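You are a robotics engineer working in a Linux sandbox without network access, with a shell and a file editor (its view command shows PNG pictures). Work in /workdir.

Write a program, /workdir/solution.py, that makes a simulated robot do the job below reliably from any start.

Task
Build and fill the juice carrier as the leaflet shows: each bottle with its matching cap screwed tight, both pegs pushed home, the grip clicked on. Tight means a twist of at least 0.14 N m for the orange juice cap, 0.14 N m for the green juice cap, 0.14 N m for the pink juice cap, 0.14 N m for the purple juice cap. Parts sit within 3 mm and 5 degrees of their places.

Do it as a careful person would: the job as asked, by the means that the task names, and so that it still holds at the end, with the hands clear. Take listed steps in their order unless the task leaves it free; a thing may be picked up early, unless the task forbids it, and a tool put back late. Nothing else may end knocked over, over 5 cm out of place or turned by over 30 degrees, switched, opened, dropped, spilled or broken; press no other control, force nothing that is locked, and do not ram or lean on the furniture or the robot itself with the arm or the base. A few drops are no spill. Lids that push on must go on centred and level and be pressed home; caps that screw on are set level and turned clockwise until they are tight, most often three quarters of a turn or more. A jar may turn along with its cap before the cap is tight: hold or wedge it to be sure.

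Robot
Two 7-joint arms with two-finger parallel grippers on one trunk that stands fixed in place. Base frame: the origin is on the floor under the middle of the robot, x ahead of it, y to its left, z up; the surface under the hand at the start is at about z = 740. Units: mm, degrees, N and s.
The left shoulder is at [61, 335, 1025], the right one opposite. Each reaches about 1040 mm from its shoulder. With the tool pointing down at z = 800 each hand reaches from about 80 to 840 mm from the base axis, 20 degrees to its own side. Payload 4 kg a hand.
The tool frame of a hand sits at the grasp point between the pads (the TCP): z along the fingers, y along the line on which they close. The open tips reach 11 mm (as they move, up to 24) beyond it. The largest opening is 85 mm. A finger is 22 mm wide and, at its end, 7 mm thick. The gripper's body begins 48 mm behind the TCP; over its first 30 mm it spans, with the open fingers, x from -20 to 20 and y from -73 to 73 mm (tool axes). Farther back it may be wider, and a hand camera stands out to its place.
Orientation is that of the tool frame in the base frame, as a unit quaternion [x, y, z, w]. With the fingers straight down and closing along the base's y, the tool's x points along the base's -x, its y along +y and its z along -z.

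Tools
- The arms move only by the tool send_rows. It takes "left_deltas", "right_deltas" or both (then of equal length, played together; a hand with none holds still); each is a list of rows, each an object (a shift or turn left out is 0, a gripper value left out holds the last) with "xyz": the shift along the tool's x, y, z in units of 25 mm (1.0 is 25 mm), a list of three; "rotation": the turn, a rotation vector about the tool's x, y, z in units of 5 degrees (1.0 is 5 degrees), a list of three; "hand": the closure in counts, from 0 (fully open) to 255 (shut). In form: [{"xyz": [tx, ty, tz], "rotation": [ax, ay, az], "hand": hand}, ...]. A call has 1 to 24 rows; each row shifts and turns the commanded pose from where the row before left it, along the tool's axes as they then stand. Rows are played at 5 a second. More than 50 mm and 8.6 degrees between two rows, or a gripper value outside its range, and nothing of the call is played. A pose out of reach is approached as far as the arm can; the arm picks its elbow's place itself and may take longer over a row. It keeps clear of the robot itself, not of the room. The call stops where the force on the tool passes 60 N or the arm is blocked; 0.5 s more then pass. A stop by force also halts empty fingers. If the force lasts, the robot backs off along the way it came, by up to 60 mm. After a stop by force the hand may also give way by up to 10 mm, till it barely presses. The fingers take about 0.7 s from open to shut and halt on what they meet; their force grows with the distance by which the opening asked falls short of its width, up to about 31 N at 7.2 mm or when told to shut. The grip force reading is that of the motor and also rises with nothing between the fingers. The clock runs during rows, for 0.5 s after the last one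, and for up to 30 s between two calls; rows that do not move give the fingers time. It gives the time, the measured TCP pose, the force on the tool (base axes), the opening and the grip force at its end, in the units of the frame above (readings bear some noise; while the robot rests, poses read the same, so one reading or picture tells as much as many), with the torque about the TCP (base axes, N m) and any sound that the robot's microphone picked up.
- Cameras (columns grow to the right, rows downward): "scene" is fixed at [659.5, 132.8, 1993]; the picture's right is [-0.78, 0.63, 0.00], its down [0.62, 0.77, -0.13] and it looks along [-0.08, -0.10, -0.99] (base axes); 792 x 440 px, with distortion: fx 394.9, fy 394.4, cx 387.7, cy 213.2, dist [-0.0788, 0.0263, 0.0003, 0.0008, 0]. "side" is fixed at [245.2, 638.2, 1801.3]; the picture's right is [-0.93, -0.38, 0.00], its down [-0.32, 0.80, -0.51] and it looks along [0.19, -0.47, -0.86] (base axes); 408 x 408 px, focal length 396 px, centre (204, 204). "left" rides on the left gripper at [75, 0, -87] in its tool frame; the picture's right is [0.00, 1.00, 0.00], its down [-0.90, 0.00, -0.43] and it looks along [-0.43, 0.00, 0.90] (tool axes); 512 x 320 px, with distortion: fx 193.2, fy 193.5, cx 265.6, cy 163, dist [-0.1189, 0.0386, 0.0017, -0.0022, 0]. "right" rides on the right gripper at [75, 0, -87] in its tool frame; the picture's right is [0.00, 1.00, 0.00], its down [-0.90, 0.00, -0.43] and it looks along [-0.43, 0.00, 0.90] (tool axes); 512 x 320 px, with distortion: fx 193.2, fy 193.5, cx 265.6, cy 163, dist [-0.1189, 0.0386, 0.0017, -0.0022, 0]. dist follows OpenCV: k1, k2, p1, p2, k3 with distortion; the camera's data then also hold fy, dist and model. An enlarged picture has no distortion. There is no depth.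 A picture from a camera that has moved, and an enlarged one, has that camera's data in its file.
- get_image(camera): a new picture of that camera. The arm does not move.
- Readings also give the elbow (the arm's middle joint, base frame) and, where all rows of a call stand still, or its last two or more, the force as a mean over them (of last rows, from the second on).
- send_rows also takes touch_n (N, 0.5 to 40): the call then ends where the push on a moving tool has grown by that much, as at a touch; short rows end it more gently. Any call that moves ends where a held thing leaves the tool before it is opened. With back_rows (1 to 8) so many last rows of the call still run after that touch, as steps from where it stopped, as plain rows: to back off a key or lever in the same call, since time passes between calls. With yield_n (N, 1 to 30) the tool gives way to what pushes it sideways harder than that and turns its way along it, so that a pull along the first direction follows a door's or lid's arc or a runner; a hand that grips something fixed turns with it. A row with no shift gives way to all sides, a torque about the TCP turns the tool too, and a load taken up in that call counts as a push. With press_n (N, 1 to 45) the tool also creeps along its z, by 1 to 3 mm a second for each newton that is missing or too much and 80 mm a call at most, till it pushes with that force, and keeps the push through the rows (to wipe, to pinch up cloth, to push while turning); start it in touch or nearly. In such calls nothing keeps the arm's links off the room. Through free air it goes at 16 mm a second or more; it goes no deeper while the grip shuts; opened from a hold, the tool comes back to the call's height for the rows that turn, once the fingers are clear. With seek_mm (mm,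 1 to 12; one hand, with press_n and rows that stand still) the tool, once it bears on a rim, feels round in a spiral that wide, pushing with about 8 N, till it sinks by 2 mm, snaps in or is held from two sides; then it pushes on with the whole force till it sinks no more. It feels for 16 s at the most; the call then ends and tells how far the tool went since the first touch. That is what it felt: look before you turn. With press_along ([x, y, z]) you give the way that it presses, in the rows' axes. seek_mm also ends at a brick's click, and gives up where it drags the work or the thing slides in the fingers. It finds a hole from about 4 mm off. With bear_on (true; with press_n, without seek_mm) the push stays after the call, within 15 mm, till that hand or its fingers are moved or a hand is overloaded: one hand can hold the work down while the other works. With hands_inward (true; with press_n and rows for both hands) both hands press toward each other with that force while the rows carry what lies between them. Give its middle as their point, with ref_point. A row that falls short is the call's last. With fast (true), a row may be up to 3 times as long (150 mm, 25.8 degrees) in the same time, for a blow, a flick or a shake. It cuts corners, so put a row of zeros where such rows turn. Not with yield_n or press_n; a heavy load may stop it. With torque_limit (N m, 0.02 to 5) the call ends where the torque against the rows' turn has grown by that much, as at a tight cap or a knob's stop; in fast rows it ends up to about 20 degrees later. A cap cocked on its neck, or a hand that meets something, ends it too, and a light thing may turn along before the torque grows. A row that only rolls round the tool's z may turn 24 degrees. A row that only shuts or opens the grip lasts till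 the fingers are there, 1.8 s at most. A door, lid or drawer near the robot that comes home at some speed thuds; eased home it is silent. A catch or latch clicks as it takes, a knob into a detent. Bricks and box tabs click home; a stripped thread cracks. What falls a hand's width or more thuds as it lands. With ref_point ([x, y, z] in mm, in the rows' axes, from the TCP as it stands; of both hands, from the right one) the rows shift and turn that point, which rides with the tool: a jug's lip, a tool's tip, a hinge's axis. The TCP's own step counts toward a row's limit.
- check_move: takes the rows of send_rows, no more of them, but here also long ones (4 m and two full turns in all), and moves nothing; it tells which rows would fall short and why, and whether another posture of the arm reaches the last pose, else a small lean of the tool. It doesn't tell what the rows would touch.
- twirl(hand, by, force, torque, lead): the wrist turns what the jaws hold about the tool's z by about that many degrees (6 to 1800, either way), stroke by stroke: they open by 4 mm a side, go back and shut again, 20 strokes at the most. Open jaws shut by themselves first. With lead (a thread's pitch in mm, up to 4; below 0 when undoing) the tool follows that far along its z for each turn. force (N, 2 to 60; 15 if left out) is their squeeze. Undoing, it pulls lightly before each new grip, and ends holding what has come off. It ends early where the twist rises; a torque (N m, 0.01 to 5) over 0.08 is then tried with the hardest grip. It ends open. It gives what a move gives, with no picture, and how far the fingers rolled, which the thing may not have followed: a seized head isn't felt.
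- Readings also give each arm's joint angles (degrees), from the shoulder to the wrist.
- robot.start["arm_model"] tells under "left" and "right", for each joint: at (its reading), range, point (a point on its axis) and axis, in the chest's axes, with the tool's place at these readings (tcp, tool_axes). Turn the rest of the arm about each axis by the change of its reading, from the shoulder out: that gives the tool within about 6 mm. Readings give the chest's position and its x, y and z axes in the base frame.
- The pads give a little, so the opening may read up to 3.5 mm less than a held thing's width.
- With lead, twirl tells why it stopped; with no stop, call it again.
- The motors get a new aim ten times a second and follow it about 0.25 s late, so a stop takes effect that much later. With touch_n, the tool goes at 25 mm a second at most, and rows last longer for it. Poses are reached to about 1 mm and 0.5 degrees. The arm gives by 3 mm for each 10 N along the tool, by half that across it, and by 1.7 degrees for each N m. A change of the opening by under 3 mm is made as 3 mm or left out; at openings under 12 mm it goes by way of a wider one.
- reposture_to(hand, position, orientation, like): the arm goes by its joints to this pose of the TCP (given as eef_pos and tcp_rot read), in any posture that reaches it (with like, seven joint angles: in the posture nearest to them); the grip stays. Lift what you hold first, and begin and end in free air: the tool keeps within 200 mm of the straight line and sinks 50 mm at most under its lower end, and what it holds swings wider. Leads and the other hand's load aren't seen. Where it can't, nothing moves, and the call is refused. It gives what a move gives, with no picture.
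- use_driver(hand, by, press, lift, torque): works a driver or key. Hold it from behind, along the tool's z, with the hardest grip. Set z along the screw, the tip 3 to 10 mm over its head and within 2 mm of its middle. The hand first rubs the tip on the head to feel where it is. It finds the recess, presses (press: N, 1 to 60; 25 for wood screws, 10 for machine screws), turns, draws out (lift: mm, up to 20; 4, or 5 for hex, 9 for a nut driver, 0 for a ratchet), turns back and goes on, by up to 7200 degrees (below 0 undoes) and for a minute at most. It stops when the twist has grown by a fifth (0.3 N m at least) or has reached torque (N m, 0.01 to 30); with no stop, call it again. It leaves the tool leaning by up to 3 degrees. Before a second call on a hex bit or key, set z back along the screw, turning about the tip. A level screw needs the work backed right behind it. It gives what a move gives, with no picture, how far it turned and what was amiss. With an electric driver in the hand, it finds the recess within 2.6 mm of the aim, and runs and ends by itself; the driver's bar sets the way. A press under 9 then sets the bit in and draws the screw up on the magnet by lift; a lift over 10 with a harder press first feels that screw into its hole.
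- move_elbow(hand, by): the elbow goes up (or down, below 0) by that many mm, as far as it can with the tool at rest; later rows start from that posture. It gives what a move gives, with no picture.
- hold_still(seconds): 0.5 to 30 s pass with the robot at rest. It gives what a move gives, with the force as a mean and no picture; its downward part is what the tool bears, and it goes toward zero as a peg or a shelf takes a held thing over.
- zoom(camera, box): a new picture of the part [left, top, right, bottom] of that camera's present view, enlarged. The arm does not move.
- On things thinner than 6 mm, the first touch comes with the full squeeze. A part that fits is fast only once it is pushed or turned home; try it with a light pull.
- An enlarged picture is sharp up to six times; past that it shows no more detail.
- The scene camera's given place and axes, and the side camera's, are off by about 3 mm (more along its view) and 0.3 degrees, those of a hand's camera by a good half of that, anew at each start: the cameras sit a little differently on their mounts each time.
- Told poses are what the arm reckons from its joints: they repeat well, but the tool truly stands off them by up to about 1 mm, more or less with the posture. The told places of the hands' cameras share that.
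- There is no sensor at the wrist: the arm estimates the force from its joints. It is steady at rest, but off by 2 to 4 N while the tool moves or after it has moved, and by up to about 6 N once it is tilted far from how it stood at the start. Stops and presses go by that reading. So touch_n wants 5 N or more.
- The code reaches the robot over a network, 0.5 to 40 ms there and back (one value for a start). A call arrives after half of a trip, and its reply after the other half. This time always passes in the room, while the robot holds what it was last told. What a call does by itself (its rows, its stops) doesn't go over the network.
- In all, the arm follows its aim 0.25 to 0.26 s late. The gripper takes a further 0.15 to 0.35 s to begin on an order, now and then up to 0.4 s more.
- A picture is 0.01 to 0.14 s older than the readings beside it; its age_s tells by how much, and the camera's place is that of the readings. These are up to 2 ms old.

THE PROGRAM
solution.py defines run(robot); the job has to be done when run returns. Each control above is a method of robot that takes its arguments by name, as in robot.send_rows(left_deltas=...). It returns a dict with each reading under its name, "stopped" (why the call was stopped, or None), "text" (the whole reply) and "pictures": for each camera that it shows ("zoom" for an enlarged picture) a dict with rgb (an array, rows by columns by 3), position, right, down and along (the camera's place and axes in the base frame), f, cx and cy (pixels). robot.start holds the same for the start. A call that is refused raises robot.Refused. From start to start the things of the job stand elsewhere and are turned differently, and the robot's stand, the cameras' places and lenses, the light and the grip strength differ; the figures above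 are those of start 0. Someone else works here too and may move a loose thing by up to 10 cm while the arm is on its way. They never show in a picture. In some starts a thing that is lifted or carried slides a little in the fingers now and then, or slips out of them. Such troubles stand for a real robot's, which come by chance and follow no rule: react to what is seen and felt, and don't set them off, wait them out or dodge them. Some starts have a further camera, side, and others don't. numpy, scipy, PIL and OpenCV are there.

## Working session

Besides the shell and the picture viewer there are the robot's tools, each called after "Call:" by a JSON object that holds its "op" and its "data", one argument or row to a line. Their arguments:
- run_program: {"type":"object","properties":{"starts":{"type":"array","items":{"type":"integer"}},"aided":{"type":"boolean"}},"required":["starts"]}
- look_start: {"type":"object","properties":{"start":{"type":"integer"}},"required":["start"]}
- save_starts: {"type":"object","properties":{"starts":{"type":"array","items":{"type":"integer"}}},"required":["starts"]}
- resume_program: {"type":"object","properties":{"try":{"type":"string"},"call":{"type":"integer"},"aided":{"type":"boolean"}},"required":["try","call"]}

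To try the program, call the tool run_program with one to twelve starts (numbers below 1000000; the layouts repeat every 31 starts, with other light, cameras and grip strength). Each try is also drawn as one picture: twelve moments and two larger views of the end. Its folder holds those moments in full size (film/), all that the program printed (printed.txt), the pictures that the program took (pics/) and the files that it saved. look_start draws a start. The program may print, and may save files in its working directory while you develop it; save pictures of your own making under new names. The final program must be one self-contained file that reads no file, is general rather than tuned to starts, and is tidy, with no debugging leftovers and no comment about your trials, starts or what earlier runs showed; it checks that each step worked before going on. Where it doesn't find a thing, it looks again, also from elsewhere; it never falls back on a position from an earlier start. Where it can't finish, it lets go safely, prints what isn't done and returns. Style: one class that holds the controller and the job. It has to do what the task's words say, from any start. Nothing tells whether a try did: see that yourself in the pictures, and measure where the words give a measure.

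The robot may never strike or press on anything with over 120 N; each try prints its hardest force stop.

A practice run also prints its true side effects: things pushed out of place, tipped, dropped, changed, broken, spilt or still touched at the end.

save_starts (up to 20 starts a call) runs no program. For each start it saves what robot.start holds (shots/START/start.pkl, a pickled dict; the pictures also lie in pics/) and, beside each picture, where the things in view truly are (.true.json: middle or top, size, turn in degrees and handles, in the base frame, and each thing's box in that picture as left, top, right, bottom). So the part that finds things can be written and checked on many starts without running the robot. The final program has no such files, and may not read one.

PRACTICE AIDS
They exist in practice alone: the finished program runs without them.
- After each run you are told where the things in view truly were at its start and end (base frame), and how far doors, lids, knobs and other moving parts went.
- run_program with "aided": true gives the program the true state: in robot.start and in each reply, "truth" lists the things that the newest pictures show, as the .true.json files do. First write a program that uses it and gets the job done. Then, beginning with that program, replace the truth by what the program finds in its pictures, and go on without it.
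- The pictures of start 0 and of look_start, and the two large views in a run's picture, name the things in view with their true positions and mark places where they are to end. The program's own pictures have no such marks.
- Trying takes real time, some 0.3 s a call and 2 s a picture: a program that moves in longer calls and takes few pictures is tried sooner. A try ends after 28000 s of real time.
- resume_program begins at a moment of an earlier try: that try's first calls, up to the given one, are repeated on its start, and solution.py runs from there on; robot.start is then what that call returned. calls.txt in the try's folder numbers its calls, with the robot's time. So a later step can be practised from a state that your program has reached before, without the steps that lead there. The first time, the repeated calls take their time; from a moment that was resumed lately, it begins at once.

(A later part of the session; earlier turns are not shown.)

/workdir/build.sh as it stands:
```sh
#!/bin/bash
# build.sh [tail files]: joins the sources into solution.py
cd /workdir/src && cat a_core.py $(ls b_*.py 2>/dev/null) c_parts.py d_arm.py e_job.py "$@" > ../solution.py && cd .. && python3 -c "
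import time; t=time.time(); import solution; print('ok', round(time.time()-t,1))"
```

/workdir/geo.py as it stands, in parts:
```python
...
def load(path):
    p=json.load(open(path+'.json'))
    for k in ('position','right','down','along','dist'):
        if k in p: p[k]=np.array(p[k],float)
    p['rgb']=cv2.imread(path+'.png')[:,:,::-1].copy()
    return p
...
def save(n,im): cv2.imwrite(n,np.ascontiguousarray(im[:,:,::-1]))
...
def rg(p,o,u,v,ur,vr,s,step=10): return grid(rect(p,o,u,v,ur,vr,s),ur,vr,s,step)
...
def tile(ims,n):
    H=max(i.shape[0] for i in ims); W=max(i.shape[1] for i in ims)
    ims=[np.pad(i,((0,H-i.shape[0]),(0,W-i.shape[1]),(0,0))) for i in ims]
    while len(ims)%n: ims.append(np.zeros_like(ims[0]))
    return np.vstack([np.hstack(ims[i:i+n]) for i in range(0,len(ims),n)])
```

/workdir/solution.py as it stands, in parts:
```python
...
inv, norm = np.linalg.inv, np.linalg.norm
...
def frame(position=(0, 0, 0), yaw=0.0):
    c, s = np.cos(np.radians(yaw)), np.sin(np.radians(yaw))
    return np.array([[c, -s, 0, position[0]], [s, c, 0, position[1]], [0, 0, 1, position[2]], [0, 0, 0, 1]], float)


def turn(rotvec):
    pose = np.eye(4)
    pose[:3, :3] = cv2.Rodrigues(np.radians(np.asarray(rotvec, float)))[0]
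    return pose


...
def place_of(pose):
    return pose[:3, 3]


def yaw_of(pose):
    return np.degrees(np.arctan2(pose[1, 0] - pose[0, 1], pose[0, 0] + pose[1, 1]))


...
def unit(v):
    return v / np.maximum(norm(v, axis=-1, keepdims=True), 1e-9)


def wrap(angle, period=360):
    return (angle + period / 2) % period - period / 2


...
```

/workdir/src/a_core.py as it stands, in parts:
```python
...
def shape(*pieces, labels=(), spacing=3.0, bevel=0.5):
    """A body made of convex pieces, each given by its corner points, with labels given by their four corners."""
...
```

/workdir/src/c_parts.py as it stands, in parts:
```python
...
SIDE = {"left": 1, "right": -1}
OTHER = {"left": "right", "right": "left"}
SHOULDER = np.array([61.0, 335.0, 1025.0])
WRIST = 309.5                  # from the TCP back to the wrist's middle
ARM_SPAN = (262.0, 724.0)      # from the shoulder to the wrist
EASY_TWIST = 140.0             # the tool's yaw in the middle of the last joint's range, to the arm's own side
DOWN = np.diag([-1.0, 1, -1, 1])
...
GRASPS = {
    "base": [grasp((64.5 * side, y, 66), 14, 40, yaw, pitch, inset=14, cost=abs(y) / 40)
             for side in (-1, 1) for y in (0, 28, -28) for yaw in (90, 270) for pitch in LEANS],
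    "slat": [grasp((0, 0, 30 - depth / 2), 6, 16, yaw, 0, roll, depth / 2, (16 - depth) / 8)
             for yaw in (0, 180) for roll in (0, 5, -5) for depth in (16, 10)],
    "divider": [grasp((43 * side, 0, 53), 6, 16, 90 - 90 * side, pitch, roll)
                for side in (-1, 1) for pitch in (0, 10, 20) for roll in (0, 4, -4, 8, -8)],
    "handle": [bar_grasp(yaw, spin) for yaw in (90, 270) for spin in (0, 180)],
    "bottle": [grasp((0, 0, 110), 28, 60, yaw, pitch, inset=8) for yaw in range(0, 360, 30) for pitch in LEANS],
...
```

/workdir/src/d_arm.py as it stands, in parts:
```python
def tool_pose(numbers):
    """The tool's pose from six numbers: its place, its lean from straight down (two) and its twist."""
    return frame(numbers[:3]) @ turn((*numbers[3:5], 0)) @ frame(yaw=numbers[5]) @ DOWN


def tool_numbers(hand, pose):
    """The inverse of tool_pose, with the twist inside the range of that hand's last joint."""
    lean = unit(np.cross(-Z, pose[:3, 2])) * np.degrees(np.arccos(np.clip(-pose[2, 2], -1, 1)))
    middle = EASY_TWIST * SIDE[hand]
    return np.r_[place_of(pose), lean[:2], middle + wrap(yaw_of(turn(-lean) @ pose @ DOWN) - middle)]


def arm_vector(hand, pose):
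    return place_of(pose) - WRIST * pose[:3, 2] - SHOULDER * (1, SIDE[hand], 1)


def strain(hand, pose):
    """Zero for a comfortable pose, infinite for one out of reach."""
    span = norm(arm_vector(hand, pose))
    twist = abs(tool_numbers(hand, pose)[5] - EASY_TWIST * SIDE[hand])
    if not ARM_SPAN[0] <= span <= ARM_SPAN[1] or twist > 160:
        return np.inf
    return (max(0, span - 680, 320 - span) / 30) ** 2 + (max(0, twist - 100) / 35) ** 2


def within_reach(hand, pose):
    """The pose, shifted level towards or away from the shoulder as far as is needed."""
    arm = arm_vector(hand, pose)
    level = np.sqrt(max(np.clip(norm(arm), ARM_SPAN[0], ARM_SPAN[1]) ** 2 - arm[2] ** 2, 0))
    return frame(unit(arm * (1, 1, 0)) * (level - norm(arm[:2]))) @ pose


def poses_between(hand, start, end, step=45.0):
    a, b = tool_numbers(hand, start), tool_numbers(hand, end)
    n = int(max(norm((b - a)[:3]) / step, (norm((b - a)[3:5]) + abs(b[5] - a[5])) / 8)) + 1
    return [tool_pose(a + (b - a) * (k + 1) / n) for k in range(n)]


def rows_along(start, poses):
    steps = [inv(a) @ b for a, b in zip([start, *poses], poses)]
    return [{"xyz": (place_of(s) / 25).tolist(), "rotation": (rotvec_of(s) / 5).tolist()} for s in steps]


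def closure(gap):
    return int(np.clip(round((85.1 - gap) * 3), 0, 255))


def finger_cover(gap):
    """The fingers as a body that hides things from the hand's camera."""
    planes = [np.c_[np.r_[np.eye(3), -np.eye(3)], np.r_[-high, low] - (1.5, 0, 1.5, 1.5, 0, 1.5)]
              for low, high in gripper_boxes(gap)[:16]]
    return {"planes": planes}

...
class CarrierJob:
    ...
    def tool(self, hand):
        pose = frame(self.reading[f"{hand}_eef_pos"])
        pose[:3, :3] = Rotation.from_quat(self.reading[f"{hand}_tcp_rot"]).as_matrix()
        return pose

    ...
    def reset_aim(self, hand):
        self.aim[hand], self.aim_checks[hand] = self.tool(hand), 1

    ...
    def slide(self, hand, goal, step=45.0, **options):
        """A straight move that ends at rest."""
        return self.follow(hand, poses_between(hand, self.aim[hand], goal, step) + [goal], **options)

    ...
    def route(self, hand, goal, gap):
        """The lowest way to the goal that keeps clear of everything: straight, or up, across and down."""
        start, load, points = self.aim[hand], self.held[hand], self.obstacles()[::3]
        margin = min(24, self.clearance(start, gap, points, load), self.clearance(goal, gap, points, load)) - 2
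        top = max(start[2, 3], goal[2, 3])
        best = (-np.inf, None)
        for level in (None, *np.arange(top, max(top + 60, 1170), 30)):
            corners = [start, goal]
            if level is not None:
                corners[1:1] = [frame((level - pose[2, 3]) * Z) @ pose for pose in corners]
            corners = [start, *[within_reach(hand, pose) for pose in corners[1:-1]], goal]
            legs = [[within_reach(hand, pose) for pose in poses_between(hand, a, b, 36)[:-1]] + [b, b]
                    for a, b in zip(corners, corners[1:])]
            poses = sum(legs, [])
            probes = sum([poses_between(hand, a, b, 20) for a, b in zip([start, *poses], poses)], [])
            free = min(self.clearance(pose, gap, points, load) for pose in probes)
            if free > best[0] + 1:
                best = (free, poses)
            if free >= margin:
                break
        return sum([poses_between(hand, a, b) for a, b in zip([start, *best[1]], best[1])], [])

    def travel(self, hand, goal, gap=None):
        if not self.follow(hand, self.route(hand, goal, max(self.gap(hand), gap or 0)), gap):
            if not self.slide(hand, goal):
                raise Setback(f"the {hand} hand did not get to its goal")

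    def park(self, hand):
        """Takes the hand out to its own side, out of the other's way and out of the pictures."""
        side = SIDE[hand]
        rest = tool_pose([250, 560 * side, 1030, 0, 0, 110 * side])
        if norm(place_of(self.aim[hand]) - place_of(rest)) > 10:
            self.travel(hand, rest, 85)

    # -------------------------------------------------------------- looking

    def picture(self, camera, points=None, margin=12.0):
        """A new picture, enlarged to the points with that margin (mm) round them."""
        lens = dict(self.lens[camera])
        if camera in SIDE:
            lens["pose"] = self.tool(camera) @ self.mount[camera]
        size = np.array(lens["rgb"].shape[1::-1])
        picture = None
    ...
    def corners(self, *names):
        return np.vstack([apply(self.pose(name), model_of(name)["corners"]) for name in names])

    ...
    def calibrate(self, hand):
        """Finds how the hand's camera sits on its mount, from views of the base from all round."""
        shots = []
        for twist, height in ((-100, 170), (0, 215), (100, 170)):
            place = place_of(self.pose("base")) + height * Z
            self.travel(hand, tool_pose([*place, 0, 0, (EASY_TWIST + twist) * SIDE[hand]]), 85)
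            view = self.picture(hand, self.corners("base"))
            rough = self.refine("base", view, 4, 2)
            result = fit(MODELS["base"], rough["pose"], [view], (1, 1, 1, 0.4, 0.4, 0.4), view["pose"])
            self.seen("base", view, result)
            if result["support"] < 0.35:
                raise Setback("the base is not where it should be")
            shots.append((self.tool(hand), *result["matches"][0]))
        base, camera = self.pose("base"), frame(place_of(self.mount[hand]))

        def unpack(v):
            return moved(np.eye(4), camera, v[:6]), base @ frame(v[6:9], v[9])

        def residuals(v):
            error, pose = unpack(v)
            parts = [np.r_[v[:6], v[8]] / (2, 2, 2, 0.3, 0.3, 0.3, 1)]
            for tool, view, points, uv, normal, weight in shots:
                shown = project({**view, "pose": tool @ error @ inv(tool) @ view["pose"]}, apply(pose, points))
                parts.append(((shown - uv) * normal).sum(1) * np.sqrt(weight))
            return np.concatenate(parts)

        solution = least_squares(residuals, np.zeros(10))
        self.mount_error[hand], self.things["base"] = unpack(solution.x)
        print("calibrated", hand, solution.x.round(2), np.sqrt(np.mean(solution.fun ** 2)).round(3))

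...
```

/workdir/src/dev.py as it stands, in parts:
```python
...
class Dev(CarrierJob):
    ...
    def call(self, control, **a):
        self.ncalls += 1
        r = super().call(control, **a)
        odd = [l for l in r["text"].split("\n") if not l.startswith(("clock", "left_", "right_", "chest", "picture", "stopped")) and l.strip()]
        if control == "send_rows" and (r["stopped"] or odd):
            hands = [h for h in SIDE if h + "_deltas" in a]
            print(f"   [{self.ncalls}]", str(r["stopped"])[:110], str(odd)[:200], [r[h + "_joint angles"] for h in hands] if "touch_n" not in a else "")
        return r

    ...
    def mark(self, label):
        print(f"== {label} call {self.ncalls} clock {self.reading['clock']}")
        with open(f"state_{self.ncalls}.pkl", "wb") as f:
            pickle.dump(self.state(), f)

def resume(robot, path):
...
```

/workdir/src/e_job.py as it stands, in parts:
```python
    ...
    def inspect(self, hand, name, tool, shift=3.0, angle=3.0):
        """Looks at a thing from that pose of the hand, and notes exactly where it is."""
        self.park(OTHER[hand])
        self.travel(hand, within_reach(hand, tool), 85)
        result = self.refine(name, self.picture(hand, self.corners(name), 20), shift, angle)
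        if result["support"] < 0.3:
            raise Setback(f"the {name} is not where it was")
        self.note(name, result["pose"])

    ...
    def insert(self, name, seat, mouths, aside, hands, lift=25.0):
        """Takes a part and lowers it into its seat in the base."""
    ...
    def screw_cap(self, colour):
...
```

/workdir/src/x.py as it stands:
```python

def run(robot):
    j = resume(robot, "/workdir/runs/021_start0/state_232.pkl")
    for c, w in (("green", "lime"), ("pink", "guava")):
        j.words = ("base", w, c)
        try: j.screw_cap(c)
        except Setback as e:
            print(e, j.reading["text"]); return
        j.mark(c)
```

Call:
{"op": "resume_program", "data": {
  "try": "021_start0",
  "call": 232,
  "aided": true
}}

```text
start 0: the program ran to its end; ended at 575 s after 9 calls; force stops 0; side effects: cr lime cap is still touched; picture: runs/022_start0/film.png
truly, at the start (base frame, mm): carrier base middle [422.0, -170.0, 779.0], turned -35.0 degrees; plain slat middle [633.0, 298.0, 767.0], turned -101.0 degrees; green slat middle [598.0, 304.0, 767.0], turned -101.0 degrees; plain slat middle [702.0, 284.0, 767.0], turned -101.0 degrees; green slat middle [667.0, 291.0, 767.0], turned -101.0 degrees; cross divider middle [736.0, 278.0, 782.0], turned -101.0 degrees; handle board middle [775.0, 270.0, 844.0], turned -101.0 degrees; locking peg middle [556.0, 567.0, 748.0], turned 132.0 degrees; locking peg middle [511.0, 270.0, 748.0], turned -5.0 degrees; mango juice bottle middle [533.0, 94.0, 799.0], turned -21.0 degrees; lime juice bottle middle [693.0, 60.0, 799.0], turned -17.0 degrees; guava juice bottle middle [769.0, -467.0, 799.0], turned 80.0 degrees; grape juice bottle middle [690.0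, -120.0, 799.0], turned 160.0 degrees; orange juice cap middle [571.0, -277.0, 747.0], turned -49.0 degrees; green juice cap middle [694.0, -192.0, 747.0], turned 100.0 degrees; pink juice cap middle [697.0, -333.0, 747.0], turned 83.0 degrees
truly, at the end (base frame, mm): carrier base middle [441.0, -62.0, 779.0], turned 79.0 degrees; plain slat middle [379.0, -50.0, 767.0], turned -101.0 degrees; green slat middle [379.0, -50.0, 797.0], turned -101.0 degrees; plain slat middle [502.0, -74.0, 767.0], turned -101.0 degrees; green slat middle [502.0, -73.0, 797.0], turned -101.0 degrees; cross divider middle [441.0, -61.0, 782.0], turned 169.0 degrees; handle board middle [776.0, 269.0, 844.0], turned -101.0 degrees; locking peg middle [556.0, 567.0, 748.0], turned 132.0 degrees; locking peg middle [511.0, 270.0, 748.0], turned -5.0 degrees; mango juice bottle middle [467.0, -98.0, 811.0], turned 79.0 degrees; lime juice bottle middle [478.0, -37.0, 811.0], turned 79.0 degrees; guava juice bottle middle [412.0, -23.0, 811.0], turned 79.0 degrees; grape juice bottle middle [402.0, -87.0, 811.0], turned 167.0 degrees; orange juice cap middle [467.0, -98.0, 865.0], turned 19.0 degrees; green juice cap middle [486.0, -37.0, 892.0], turned 81.0 degrees; pink juice cap middle [697.0, -333.0, 747.0], turned 83.0 degrees
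   [233] None ["right joints allow a turn about the tool's z of: [120.0, -240.0]"] [[168.2, -69.4, 112.1, 55.3, 60.3, 84.7, -59.0]]
   [234] None ["right joints allow a turn about the tool's z of: [120.0, -230.0]"] [[169.9, -69.6, 112.3, 52.7, 60.4, 86.2, -58.0]]
  f055 green cap: sup 0.92/77 at [ 694.2 -192.1  740.2] yaw 100.0 d [-0.2 -0.2  0.2] [ 0. -0.  0.]
   [236] None ["right joints allow a turn about the tool's z of: [120.0, -230.0]"] [[169.2, -72.7, 113.5, 55.6, 62.3, 81.8, -59.2]]
   [237] None ["right joints allow a turn about the tool's z of: [120.0, -240.0]"] 
   [238] None ["right joints allow a turn about the tool's z of: [120.0, -240.0]"] [[168.8, -75.5, 114.7, 57.8, 64.3, 77.8, -60.6]]
gripped green cap 36.9 [ 0.  -1.2  1.8] [ 0.3 -0.5 -0.6]
   [239] None ["right joints allow a turn about the tool's z of: [120.0, -240.0]"] [[168.8, -73.7, 113.8, 57.0, 63.2, 79.9, -60.0]]
lifted green cap 36.9 [ 0.3 -0.5 -2.1]
   [240] None ['right hand out of reach, approached as far as the arm can: row 13 (row 13: joint 1 at its end (1 is at the shoulder); short by 13.0 mm and 0.0 degrees)', "right joints allow a turn about the tool's  [[175.1, -65.0, 90.9, 85.5, 65.2, 90.7, -118.6]]
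   [241] None ['right hand out of reach, approached as far as the arm can: row 1 (row 1: joint 1 at its end (1 is at the shoulder); short by 22.0 mm and 1.0 degrees)', "right joints allow a turn about the tool's z  [[175.2, -64.9, 91.0, 85.6, 65.1, 90.6, -119.2]]
the right hand did not get to its goal clock: 575.1
left_eef_pos: [250.0, 559.2, 1032.1]
left_tcp_rot: [0.819, -0.574, 0.0, 0.001]
left_wrist_force: [-0.4, 0.0, 0.1]
left_moment: [-0.05, -0.1, -0.04]
left_finger_gap: 85.1
left_gripper_force: 0.1
left_joint angles: [62.6, -43.3, 65.8, 110.6, 38.6, 90.5, 66.1]
left_elbow: [-63.1, 586.0, 1335.0]
right_eef_pos: [486.5, -36.8, 910.5]
right_tcp_rot: [0.944, -0.329, 0.001, -0.003]
right_wrist_force: [1.3, 0.0, -1.6]
right_moment: [-0.01, 0.08, -0.21]
right_finger_gap: 36.9
right_gripper_force: 30.7
right_joint angles: [175.2, -64.9, 91.0, 85.6, 65.1, 90.6, -119.2]
right_elbow: [437.9, -349.9, 1209.1]
right hand out of reach, approached as far as the arm can: row 1 (row 1: joint 1 at its end (1 is at the shoulder); short by 22.0 mm and 1.0 degrees)
right joints allow a turn about the tool's z of: [60.0, -290.0]
chest position: [0.1, -0.1, 1024.9]
chest axes: [[1.0, 0.0, 0.0], [0.0, 1.0, 0.0], [0.0, 0.0, 1.0]]
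```

```bash
cd /workdir && python3 - <<'EOF'
import pickle, numpy as np, glob
s=pickle.load(open('shots/0/start.pkl','rb'))
for h in ('left','right'):
    m=s['arm_model'][h]
    print(h, type(m), m.keys() if isinstance(m,dict) else '')
    print(m)
for k in list(range(19)):
    s=pickle.load(open(f'shots/{k}/start.pkl','rb'))
    print(k, s['left_joint angles'], s['right_joint angles'], np.round(s['pictures']['scene']['position']), np.round(s['chest position']))
EOF
```

```text
left <class 'dict'> dict_keys(['at', 'range', 'point', 'axis', 'slides', 'tcp', 'tool_axes'])
{'at': [6.41, 23.42, -34.82, 83.85, 13.46, 76.94, 137.96], 'range': [[-175.0, 175.0], [-126.0, 126.0], [-175.0, 175.0], [2.0, 145.0], [-175.0, 175.0], [-117.0, 117.0], [-175.0, 175.0]], 'point': [[60.0, 330.0, -128.4], [60.6, 335.3, 0.0], [144.4, 332.3, 193.0], [223.6, 318.2, 387.5], [370.5, 177.4, 341.9], [447.0, 108.1, 317.9], [446.8, 108.0, 150.5]], 'axis': [[0.0, 0.0, -1.0], [0.1116, 0.9938, 0.0], [0.395, -0.0443, 0.9176], [0.6122, 0.7574, -0.2269], [0.7233, -0.6524, -0.2261], [0.6697, 0.7426, -0.0002], [-0.0002, 0.0, -1.0]], 'slides': [False, False, False, False, False, False, False], 'tcp': [446.8, 108.0, 8.4], 'tool_axes': [[-1.0, 0.0001, 0.0002], [0.0001, 1.0, 0.0], [-0.0002, 0.0, -1.0]]}
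right <class 'dict'> dict_keys(['at', 'range', 'point', 'axis', 'slides', 'tcp', 'tool_axes'])
{'at': [-34.22, 20.39, -73.66, 88.09, 19.6, 86.12, 140.25], 'range': [[-175.0, 175.0], [-126.0, 126.0], [-175.0, 175.0], [2.0, 145.0], [-175.0, 175.0], [-117.0, 117.0], [-175.0, 175.0]], 'point': [[60.0, -330.0, -128.4], [57.0, -334.4, 0.0], [114.0, -380.9, 197.2], [170.9, -417.5, 396.5], [327.0, -279.7, 384.7], [408.1, -211.9, 377.7], [408.2, -211.7, 210.2]], 'axis': [[0.0, 0.0, 1.0], [0.5623, 0.8269, 0.0], [-0.2882, 0.196, -0.9373], [-0.5856, 0.7384, 0.3344], [-0.7668, -0.6384, 0.0668], [-0.6399, 0.7685, -0.0003], [-0.0009, -0.0004, 1.0]], 'slides': [False, False, False, False, False, False, False], 'tcp': [408.3, -211.7, 68.2], 'tool_axes': [[-1.0, -0.0005, -0.0009], [-0.0005, 1.0, 0.0004], [0.0009, 0.0004, -1.0]]}
0 [6.4, 23.4, -34.8, 83.8, 13.5, 76.9, 138.0] [-34.2, 20.4, -73.7, 88.1, 19.6, 86.1, 140.3] [ 660.  133. 1993.] [   0.   -0. 1025.]
1 [-34.5, 35.7, -66.8, 81.3, 32.6, 83.9, 148.6] [-1.4, 33.5, -40.4, 76.8, 21.4, 77.3, 141.3] [ 762.  -86. 1829.] [  -0.   -0. 1025.]
2 [-1.7, 11.8, -28.4, 86.2, 5.6, 83.4, 153.1] [-26.7, 32.0, -66.9, 81.3, 29.3, 85.5, 140.9] [ 792.   -9. 1916.] [   0.    0. 1025.]
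3 [41.2, 28.9, 65.4, 90.0, -26.6, 78.4, -153.1] [10.9, 23.2, -30.0, 80.7, 11.5, 79.2, 139.0] [ 583.  134. 1879.] [   0.   -0. 1025.]
4 [-6.1, 19.0, -24.1, 83.9, 7.8, 78.7, 161.6] [-20.5, 30.7, -55.0, 86.3, 25.5, 76.3, 143.2] [ 622. -175. 1890.] [  -0.   -0. 1025.]
5 [-11.2, 31.0, -48.3, 79.2, 22.9, 79.9, 142.9] [-35.2, 33.0, -74.7, 85.8, 31.9, 85.2, 140.4] [ 645.  102. 1922.] [  -0.   -0. 1025.]
6 [-9.5, 19.7, -29.4, 82.5, 9.5, 80.4, 159.9] [-30.5, 28.5, -66.5, 80.3, 26.0, 87.6, 145.6] [ 342. -154. 1882.] [  -0.    0. 1025.]
7 [-30.6, 35.8, -73.3, 85.8, 34.3, 83.8, 136.6] [1.7, 31.4, -35.7, 72.6, 17.9, 81.4, 144.1] [  49.   19. 2150.] [  -0.   -0. 1025.]
8 [6.7, 20.3, -31.7, 80.9, 10.6, 81.7, 141.8] [-35.8, 19.7, -74.5, 87.6, 19.1, 87.1, 141.3] [ 369. -246. 1864.] [   0.    0. 1025.]
9 [-38.9, 26.5, -86.8, 87.3, 26.5, 91.0, 133.0] [33.4, 16.0, -11.0, 87.1, 3.1, 77.1, 135.4] [ 870. -144. 1827.] [   0.    0. 1025.]
10 [8.5, 20.3, -30.7, 75.2, 10.2, 87.3, 141.8] [-44.6, 31.3, -82.2, 84.7, 31.0, 90.5, 144.0] [ 778.  181. 1890.] [   0.    0. 1025.]
11 [-8.0, 16.0, -41.1, 86.7, 10.6, 81.3, 146.4] [-6.1, 18.8, -43.3, 85.0, 13.0, 81.2, 142.4] [ 392.  220. 1805.] [  -0.    0. 1025.]
12 [-11.9, 32.8, -49.3, 82.8, 25.0, 75.9, 140.9] [-33.3, 34.2, -70.7, 90.6, 32.7, 78.8, 139.1] [ 216.  -24. 1860.] [  -0.   -0. 1025.]
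13 [-28.2, 31.9, -68.6, 81.0, 29.6, 86.6, 141.1] [-0.5, 19.2, -38.1, 82.6, 11.8, 82.2, 142.4] [ 485.  205. 1942.] [  -0.    0. 1025.]
14 [-13.7, 27.4, -42.9, 86.5, 19.1, 73.6, 148.5] [-9.2, 32.0, -47.6, 78.9, 23.5, 79.2, 141.8] [ 699. -101. 1804.] [  -0.    0. 1025.]
15 [-13.1, 10.7, -38.8, 88.4, 6.7, 83.3, 154.0] [-6.9, 18.2, -42.8, 86.9, 12.5, 79.9, 143.6] [ 515.  -35. 1892.] [   0.   -0. 1025.]
16 [-39.9, 32.9, -73.7, 80.3, 31.5, 89.4, 148.8] [5.5, 23.0, -35.3, 84.2, 13.4, 76.8, 138.3] [ 736.   15. 1940.] [  -0.    0. 1025.]
17 [-8.1, 16.4, -23.0, 81.8, 6.4, 83.2, 165.2] [-2.2, 19.7, -39.7, 85.9, 12.6, 78.9, 142.0] [ 560. -309. 1851.] [  -0.   -0. 1025.]
18 [3.7, 12.2, -23.1, 86.1, 4.8, 82.6, 153.1] [-12.0, 32.2, -49.0, 82.6, 24.5, 76.2, 141.6] [ 788.  158. 2256.] [  -0.    0. 1025.]
```

```bash
cd /workdir && python3 -c "
import geo,cv2
ims=[cv2.imread(f'shots/{k}/pics/000_scene.png')[:,:,::-1] for k in range(1,19)]
geo.save('tmp/a.png',geo.tile([cv2.resize(i,(480,int(480*i.shape[0]/i.shape[1])),interpolation=cv2.INTER_AREA) for i in ims[:16]],4))"
```

```text
(no output)
```

View /workdir/tmp/a.png

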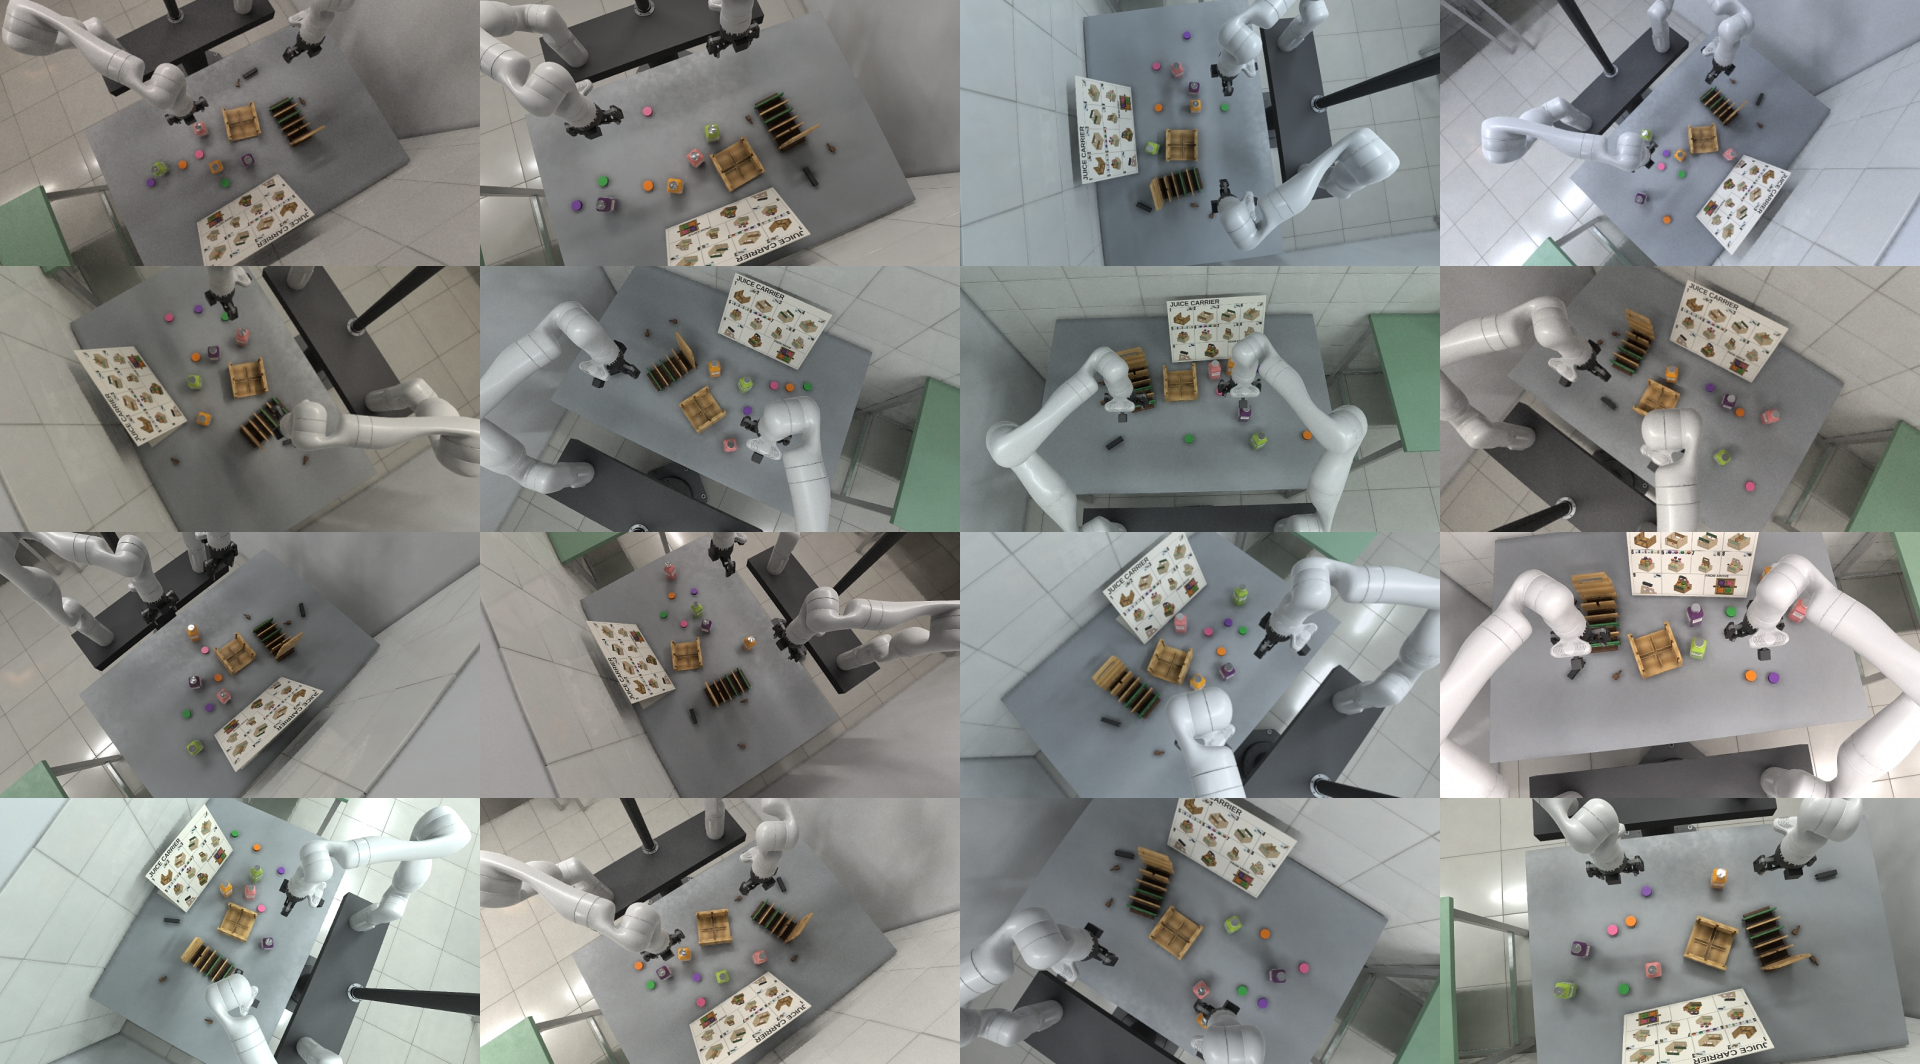

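```bash
cd /workdir && python3 -c "
import geo,cv2,numpy as np
ims=[]
for k in (7,11,12,18,6,13):
    p=geo.load(f'shots/{k}/pics/000_scene')
    ims.append(geo.rg(p,(0,0,0),(0,-1,0),(-1,0,0),(-1400,-200),(-1400,400),0.35,200))
    ims.append(geo.rg(p,(0,0,740),(0,-1,0),(-1,0,0),(-1400,-200),(-1400,400),0.35,200))
geo.save('tmp/a.png',geo.tile(ims[:8],4))"
```

```text
(no output)
```

View /workdir/tmp/a.png

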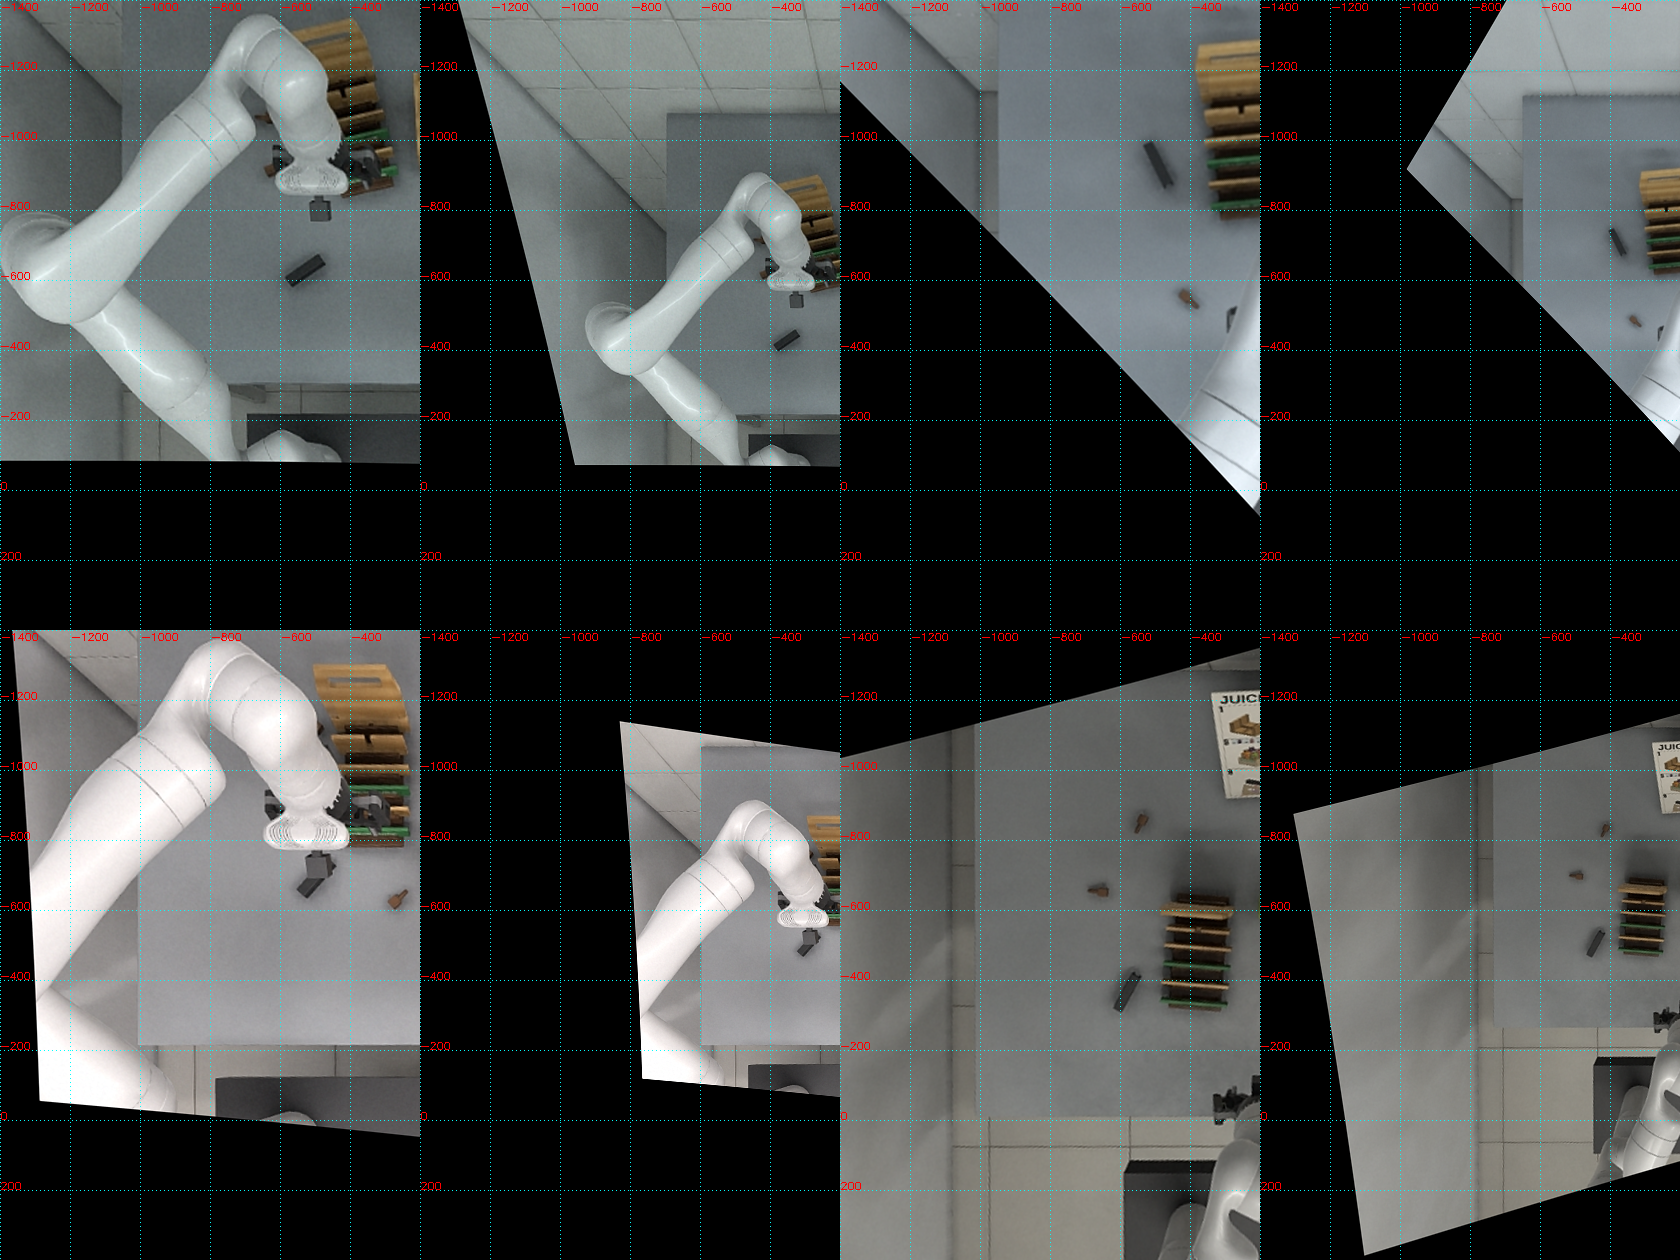

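```bash
cd /workdir && python3 - <<'EOF'
s=open('src/d_arm.py').read()
a=s.index("def tool_numbers"); b=s.index("def poses_between")
s=s[:a]+'''def arm_vector(hand, pose):
    return place_of(pose) - WRIST * pose[:3, 2] - SHOULDER * (1, SIDE[hand], 1)


def posture(hand, pose):
    """The seven joint angles that reach the pose with the elbow at its highest."""
    mirror = np.array([1, SIDE[hand], 1])
    x, y, z = arm_vector(hand, pose) * mirror
    span = np.clip(norm((x, y, z)), UPPER_ARM - FOREARM + 1, UPPER_ARM + FOREARM - 1)
    bend = np.arccos((span ** 2 - UPPER_ARM ** 2 - FOREARM ** 2) / (2 * UPPER_ARM * FOREARM))
    lean = np.arctan2(np.hypot(x, y), z) - np.arctan2(FOREARM * np.sin(bend), UPPER_ARM + FOREARM * np.cos(bend))
    heading, lean, bend = np.degrees([np.arctan2(y, x), lean, bend])
    forearm = frame(yaw=heading) @ turn((lean + bend) * Y)
    r = forearm[:3, :3].T @ (pose[:3, :3] * np.outer(mirror, mirror))
    sign = np.copysign(1, r[0, 2])
    wrist = np.degrees([np.arctan2(sign * r[1, 2], sign * r[0, 2]), sign * np.arccos(np.clip(r[2, 2], -1, 1)),
                        np.arctan2(-sign * r[2, 1], sign * r[2, 0])])
    return np.r_[-heading, lean, 0, bend, wrist]


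def tool_numbers(hand, pose):
    """The inverse of tool_pose, with the twist inside the range of that hand's last joint."""
    lean = unit(np.cross(-Z, pose[:3, 2])) * np.degrees(np.arccos(np.clip(-pose[2, 2], -1, 1)))
    joints = posture(hand, pose)
    near = SIDE[hand] * (180 - joints[0] - joints[6] + joints[4] * np.cos(np.radians(joints[1] + joints[3])))
    return np.r_[place_of(pose), lean[:2], near + wrap(yaw_of(turn(-lean) @ pose @ DOWN) - near)]


def strain(hand, pose):
    """Zero for a comfortable pose, infinite for one out of reach."""
    span = norm(arm_vector(hand, pose))
    if not ARM_SPAN[0] <= span <= ARM_SPAN[1]:
        return np.inf
    joints = posture(hand, pose)
    twist, bend = abs(joints[6] - EASY_TWIST), abs(joints[5])
    if twist > 150 or bend > 113:
        return np.inf
    excess = np.array([span - 680, 320 - span, twist - 90, bend - 100, 25 - bend, 12 - joints[1]]).clip(0)
    return ((excess / (30, 30, 35, 8, 10, 10)) ** 2).sum()


def within_reach(hand, pose, roomy=False):
    """The pose, shifted level as far as is needed; if roomy, also so that the elbow stays ahead of the shoulder."""
    arm = arm_vector(hand, pose)
    level = np.sqrt(max(np.clip(norm(arm), ARM_SPAN[0], ARM_SPAN[1]) ** 2 - arm[2] ** 2, 0))
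    under_elbow = FOREARM ** 2 - (0.98 * UPPER_ARM - arm[2]) ** 2
    if roomy and under_elbow > 0:
        level = max(level, 0.2 * UPPER_ARM + np.sqrt(under_elbow))
    return frame(unit(arm * (1, 1, 0)) * (level - norm(arm[:2]))) @ pose


def upright_tool(hand, place, twist=0.0):
    """The tool pointing down at that place, turned by so much from the middle of its range."""
    x, y, _ = np.asarray(place) - SHOULDER * (1, SIDE[hand], 1)
    return tool_pose([*place, 0, 0, np.degrees(np.arctan2(y, x)) + SIDE[hand] * (180 - EASY_TWIST + twist)])


'''+s[b:]
s=s.replace('''            legs = [[within_reach(hand, pose) for pose in poses_between(hand, a, b, 36)[:-1]] + [b, b]
                    for a, b in zip(corners, corners[1:])]''','''            legs = [[within_reach(hand, pose, norm(place_of(b)[:2] - place_of(a)[:2]) > 250)
                     for pose in poses_between(hand, a, b, 36)[:-1]] + [b, b] for a, b in zip(corners, corners[1:])]''')
a=s.index("    def park("); b=s.index("    # -------------------------------------------------------------- looking")
s=s[:a]+'''    def reposture(self, hand, goal):
        """Goes to a pose in free air by the joints, and so ends with the elbow up and the wrist unwound."""
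        self.call("reposture_to", hand=hand, position=place_of(goal).tolist(), like=posture(hand, goal).tolist(),
                  orientation=Rotation.from_matrix(goal[:3, :3]).as_quat().tolist())
        self.reset_aim(hand)

    def unwind(self, hand):
        """Brings the arm back to its best posture, if it has strayed from it."""
        joints, best = np.array(self.reading[f"{hand}_joint angles"]), posture(hand, self.tool(hand))
        if joints[1] < 0 or np.abs(joints - best).max() > 100:
            high = within_reach(hand, frame(max(0, 1020 - self.aim[hand][2, 3]) * Z) @ self.aim[hand], True)
            self.slide(hand, high)
            self.reposture(hand, upright_tool(hand, place_of(high)))

    def park(self, hand):
        """Takes the hand out to its own side, out of the other's way and out of the pictures."""
        rest = upright_tool(hand, (260, 730 * SIDE[hand], 1000))
        if norm(place_of(self.aim[hand]) - place_of(rest)) > 10:
            self.unwind(hand)
            self.travel(hand, rest, 85)

'''+s[b:]
s=s.replace("self.travel(hand, tool_pose([*place, 0, 0, (EASY_TWIST + twist) * SIDE[hand]]), 85)","self.travel(hand, upright_tool(hand, place, twist), 85)")
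open('src/d_arm.py','w').write(s)
s=open('src/c_parts.py').read()
s=s.replace("EASY_TWIST = 140.0             # the tool's yaw in the middle of the last joint's range, to the arm's own side","UPPER_ARM, FOREARM = 421.0, 314.5\nEASY_TWIST = 15.0              # the last joint's angle from which it can turn equally far both ways")
open('src/c_parts.py','w').write(s)
s=open('src/e_job.py').read()
s=s.replace('''        self.park(OTHER[hand])
        self.travel(hand, within_reach(hand, tool), 85)''','''        self.park(OTHER[hand])
        self.unwind(hand)
        self.travel(hand, within_reach(hand, tool), 85)''')
open('src/e_job.py','w').write(s)
s=open('src/dev.py').read()
s=s.replace('''"chest", "picture", "stopped")) and l.strip()]''','''"chest", "picture", "stopped")) and l.strip() and "joints allow" not in l]''')
s=s.replace('''        if control == "send_rows" and (r["stopped"] or odd):''','''        if control == "reposture_to": print("   reposture", a["hand"], np.round(a["like"]), r[a["hand"] + "_joint angles"], r["stopped"], odd)
        if control == "send_rows" and (r["stopped"] or odd):''')
open('src/dev.py','w').write(s)
EOF
./build.sh dev.py x.py; python3 - <<'EOF'
import sys; sys.path.insert(0,'/workdir')
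from solution import *
import pickle
for k in (0,3,9,17):
    s=pickle.load(open(f'/workdir/shots/{k}/start.pkl','rb'))
    for h in SIDE:
        p=frame(s[h+'_eef_pos']); p[:3,:3]=Rotation.from_quat(s[h+'_tcp_rot']).as_matrix()
        print(h,p[:3,3],s[h+'_joint angles'],posture(h,p).round(),tool_numbers(h,p).round())
for h in SIDE: print(posture(h,upright_tool(h,(260,730*SIDE[h],1000))).round())
for yaw in (0,-20,20):
  for hold in GRASPS['handle']:
    t=frame((440,-60,752),90+yaw)@hold['pose']
    print(yaw,tool_numbers('left',t).round(),posture('left',t).round(),strain('left',t))
EOF
```

```text
ok 1.4
left [ 446.6  108.3 1033.2] [6.4, 23.4, -34.8, 83.8, 13.5, 76.9, 138.0] [ 30.  20.   0.  85.   0.  76. 150.] [ 447.  108. 1033.    0.   -0.    0.]
right [ 408.4 -211.4 1093. ] [-34.2, 20.4, -73.7, 88.1, 19.6, 86.1, 140.3] [ 20.   8.   0.  90.   0.  83. 160.] [ 408. -211. 1093.    0.   -0.    0.]
left [ 499.5  333.6 1015.2] [41.2, 28.9, 65.4, 90.0, -26.6, 78.4, -153.1] [  0.  19.   0.  89.   0.  72. 180.] [ 500.  334. 1015.    0.   -0.    0.]
right [ 449.3  -97.1 1045.7] [10.9, 23.2, -30.0, 80.7, 11.5, 79.2, 139.0] [ 31.  21.   0.  81.   0.  78. 149.] [ 449.  -97. 1046.    0.   -0.    0.]
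left [ 404.2  219.3 1103. ] [-38.9, 26.5, -86.8, 87.3, 26.5, 91.0, 133.0] [ 19.   7.   0.  89.   0.  84. 161.] [ 404.  219. 1103.    0.   -0.    0.]
right [ 372.8  -51.1 1050.4] [33.4, 16.0, -11.0, 87.1, 3.1, 77.1, 135.4] [ 42.  16.   0.  87.   0.  77. 138.] [ 373.  -51. 1050.    0.   -0.    0.]
left [ 473.7  266.1 1082.9] [-8.1, 16.4, -23.0, 81.8, 6.4, 83.2, 165.2] [  9.  15.   0.  83.  -0.  83. 171.] [ 474.  266. 1083.    0.    0.    0.]
right [ 436.  -145.1 1054.1] [-2.2, 19.7, -39.7, 85.9, 12.6, 78.9, 142.0] [ 27.  16.   0.  87.  -0.  78. 153.] [ 436. -145. 1054.    0.    0.    0.]
[-63.  21.   0.  90.   0.  70.  15.]
[-63.  21.   0.  90.   0.  70.  15.]
0 [454. -60. 927.   0.  90. 180.] [ 29.  94.   0.   6. -72. 149. -69.] inf
0 [454. -60. 927.   0.  90.  -0.] [ 29.  94.   0.   6. -72. 149. 111.] inf
0 [426. -60. 927.  -0. -90. 360.] [  82.   59.    0.  114.  -82.  -89. -173.] inf
0 [426. -60. 927.  -0. -90. 180.] [ 82.  59.   0. 114. -82. -89.   7.] 0.0
-20 [453. -65. 927.  31.  85. 160.] [ 37.  94.   0.   6. -60. 161. -58.] inf
-20 [453. -65. 927.  31.  85. -20.] [ 37.  94.   0.   6. -60. 161. 122.] inf
-20 [427. -55. 927. -31. -85. -20.] [ 75.  60.   0. 133. -56. -97. 169.] inf
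-20 [427. -55. 927. -31. -85. 160.] [ 75.  60.   0. 133. -56. -97. -11.] 0.11150482353608002
20 [453. -55. 927. -31.  85. 200.] [ 23.  95.   0.   6. -78. 136. -74.] inf
20 [453. -55. 927. -31.  85.  20.] [ 23.  95.   0.   6. -78. 136. 106.] inf
20 [427. -65. 927.  31. -85.  20.] [82. 64.  0. 91. 80. 95. 25.] 0.0
20 [427. -65. 927.  31. -85. 200.] [  82.   64.    0.   91.   80.   95. -155.] inf
```

```bash
cd /workdir && sed -i 's/for yaw in (90, 270) for spin in (0, 180)\]/for yaw in (90, 270) for spin in (90, 270)]/' src/c_parts.py && cat > src/x.py <<'EOF'

def run(robot):
    j = resume(robot, "/workdir/runs/021_start0/state_232.pkl")
    for c, w in (("green", "lime"), ("pink", "guava")):
        j.words = ("base", w, c + " j")
        j.screw_cap(c)
        j.mark(c)
    j.park("right")
    j.unwind("left")
    j.mark("parked")
EOF
./build.sh dev.py x.py
```

```text
ok 1.1
```

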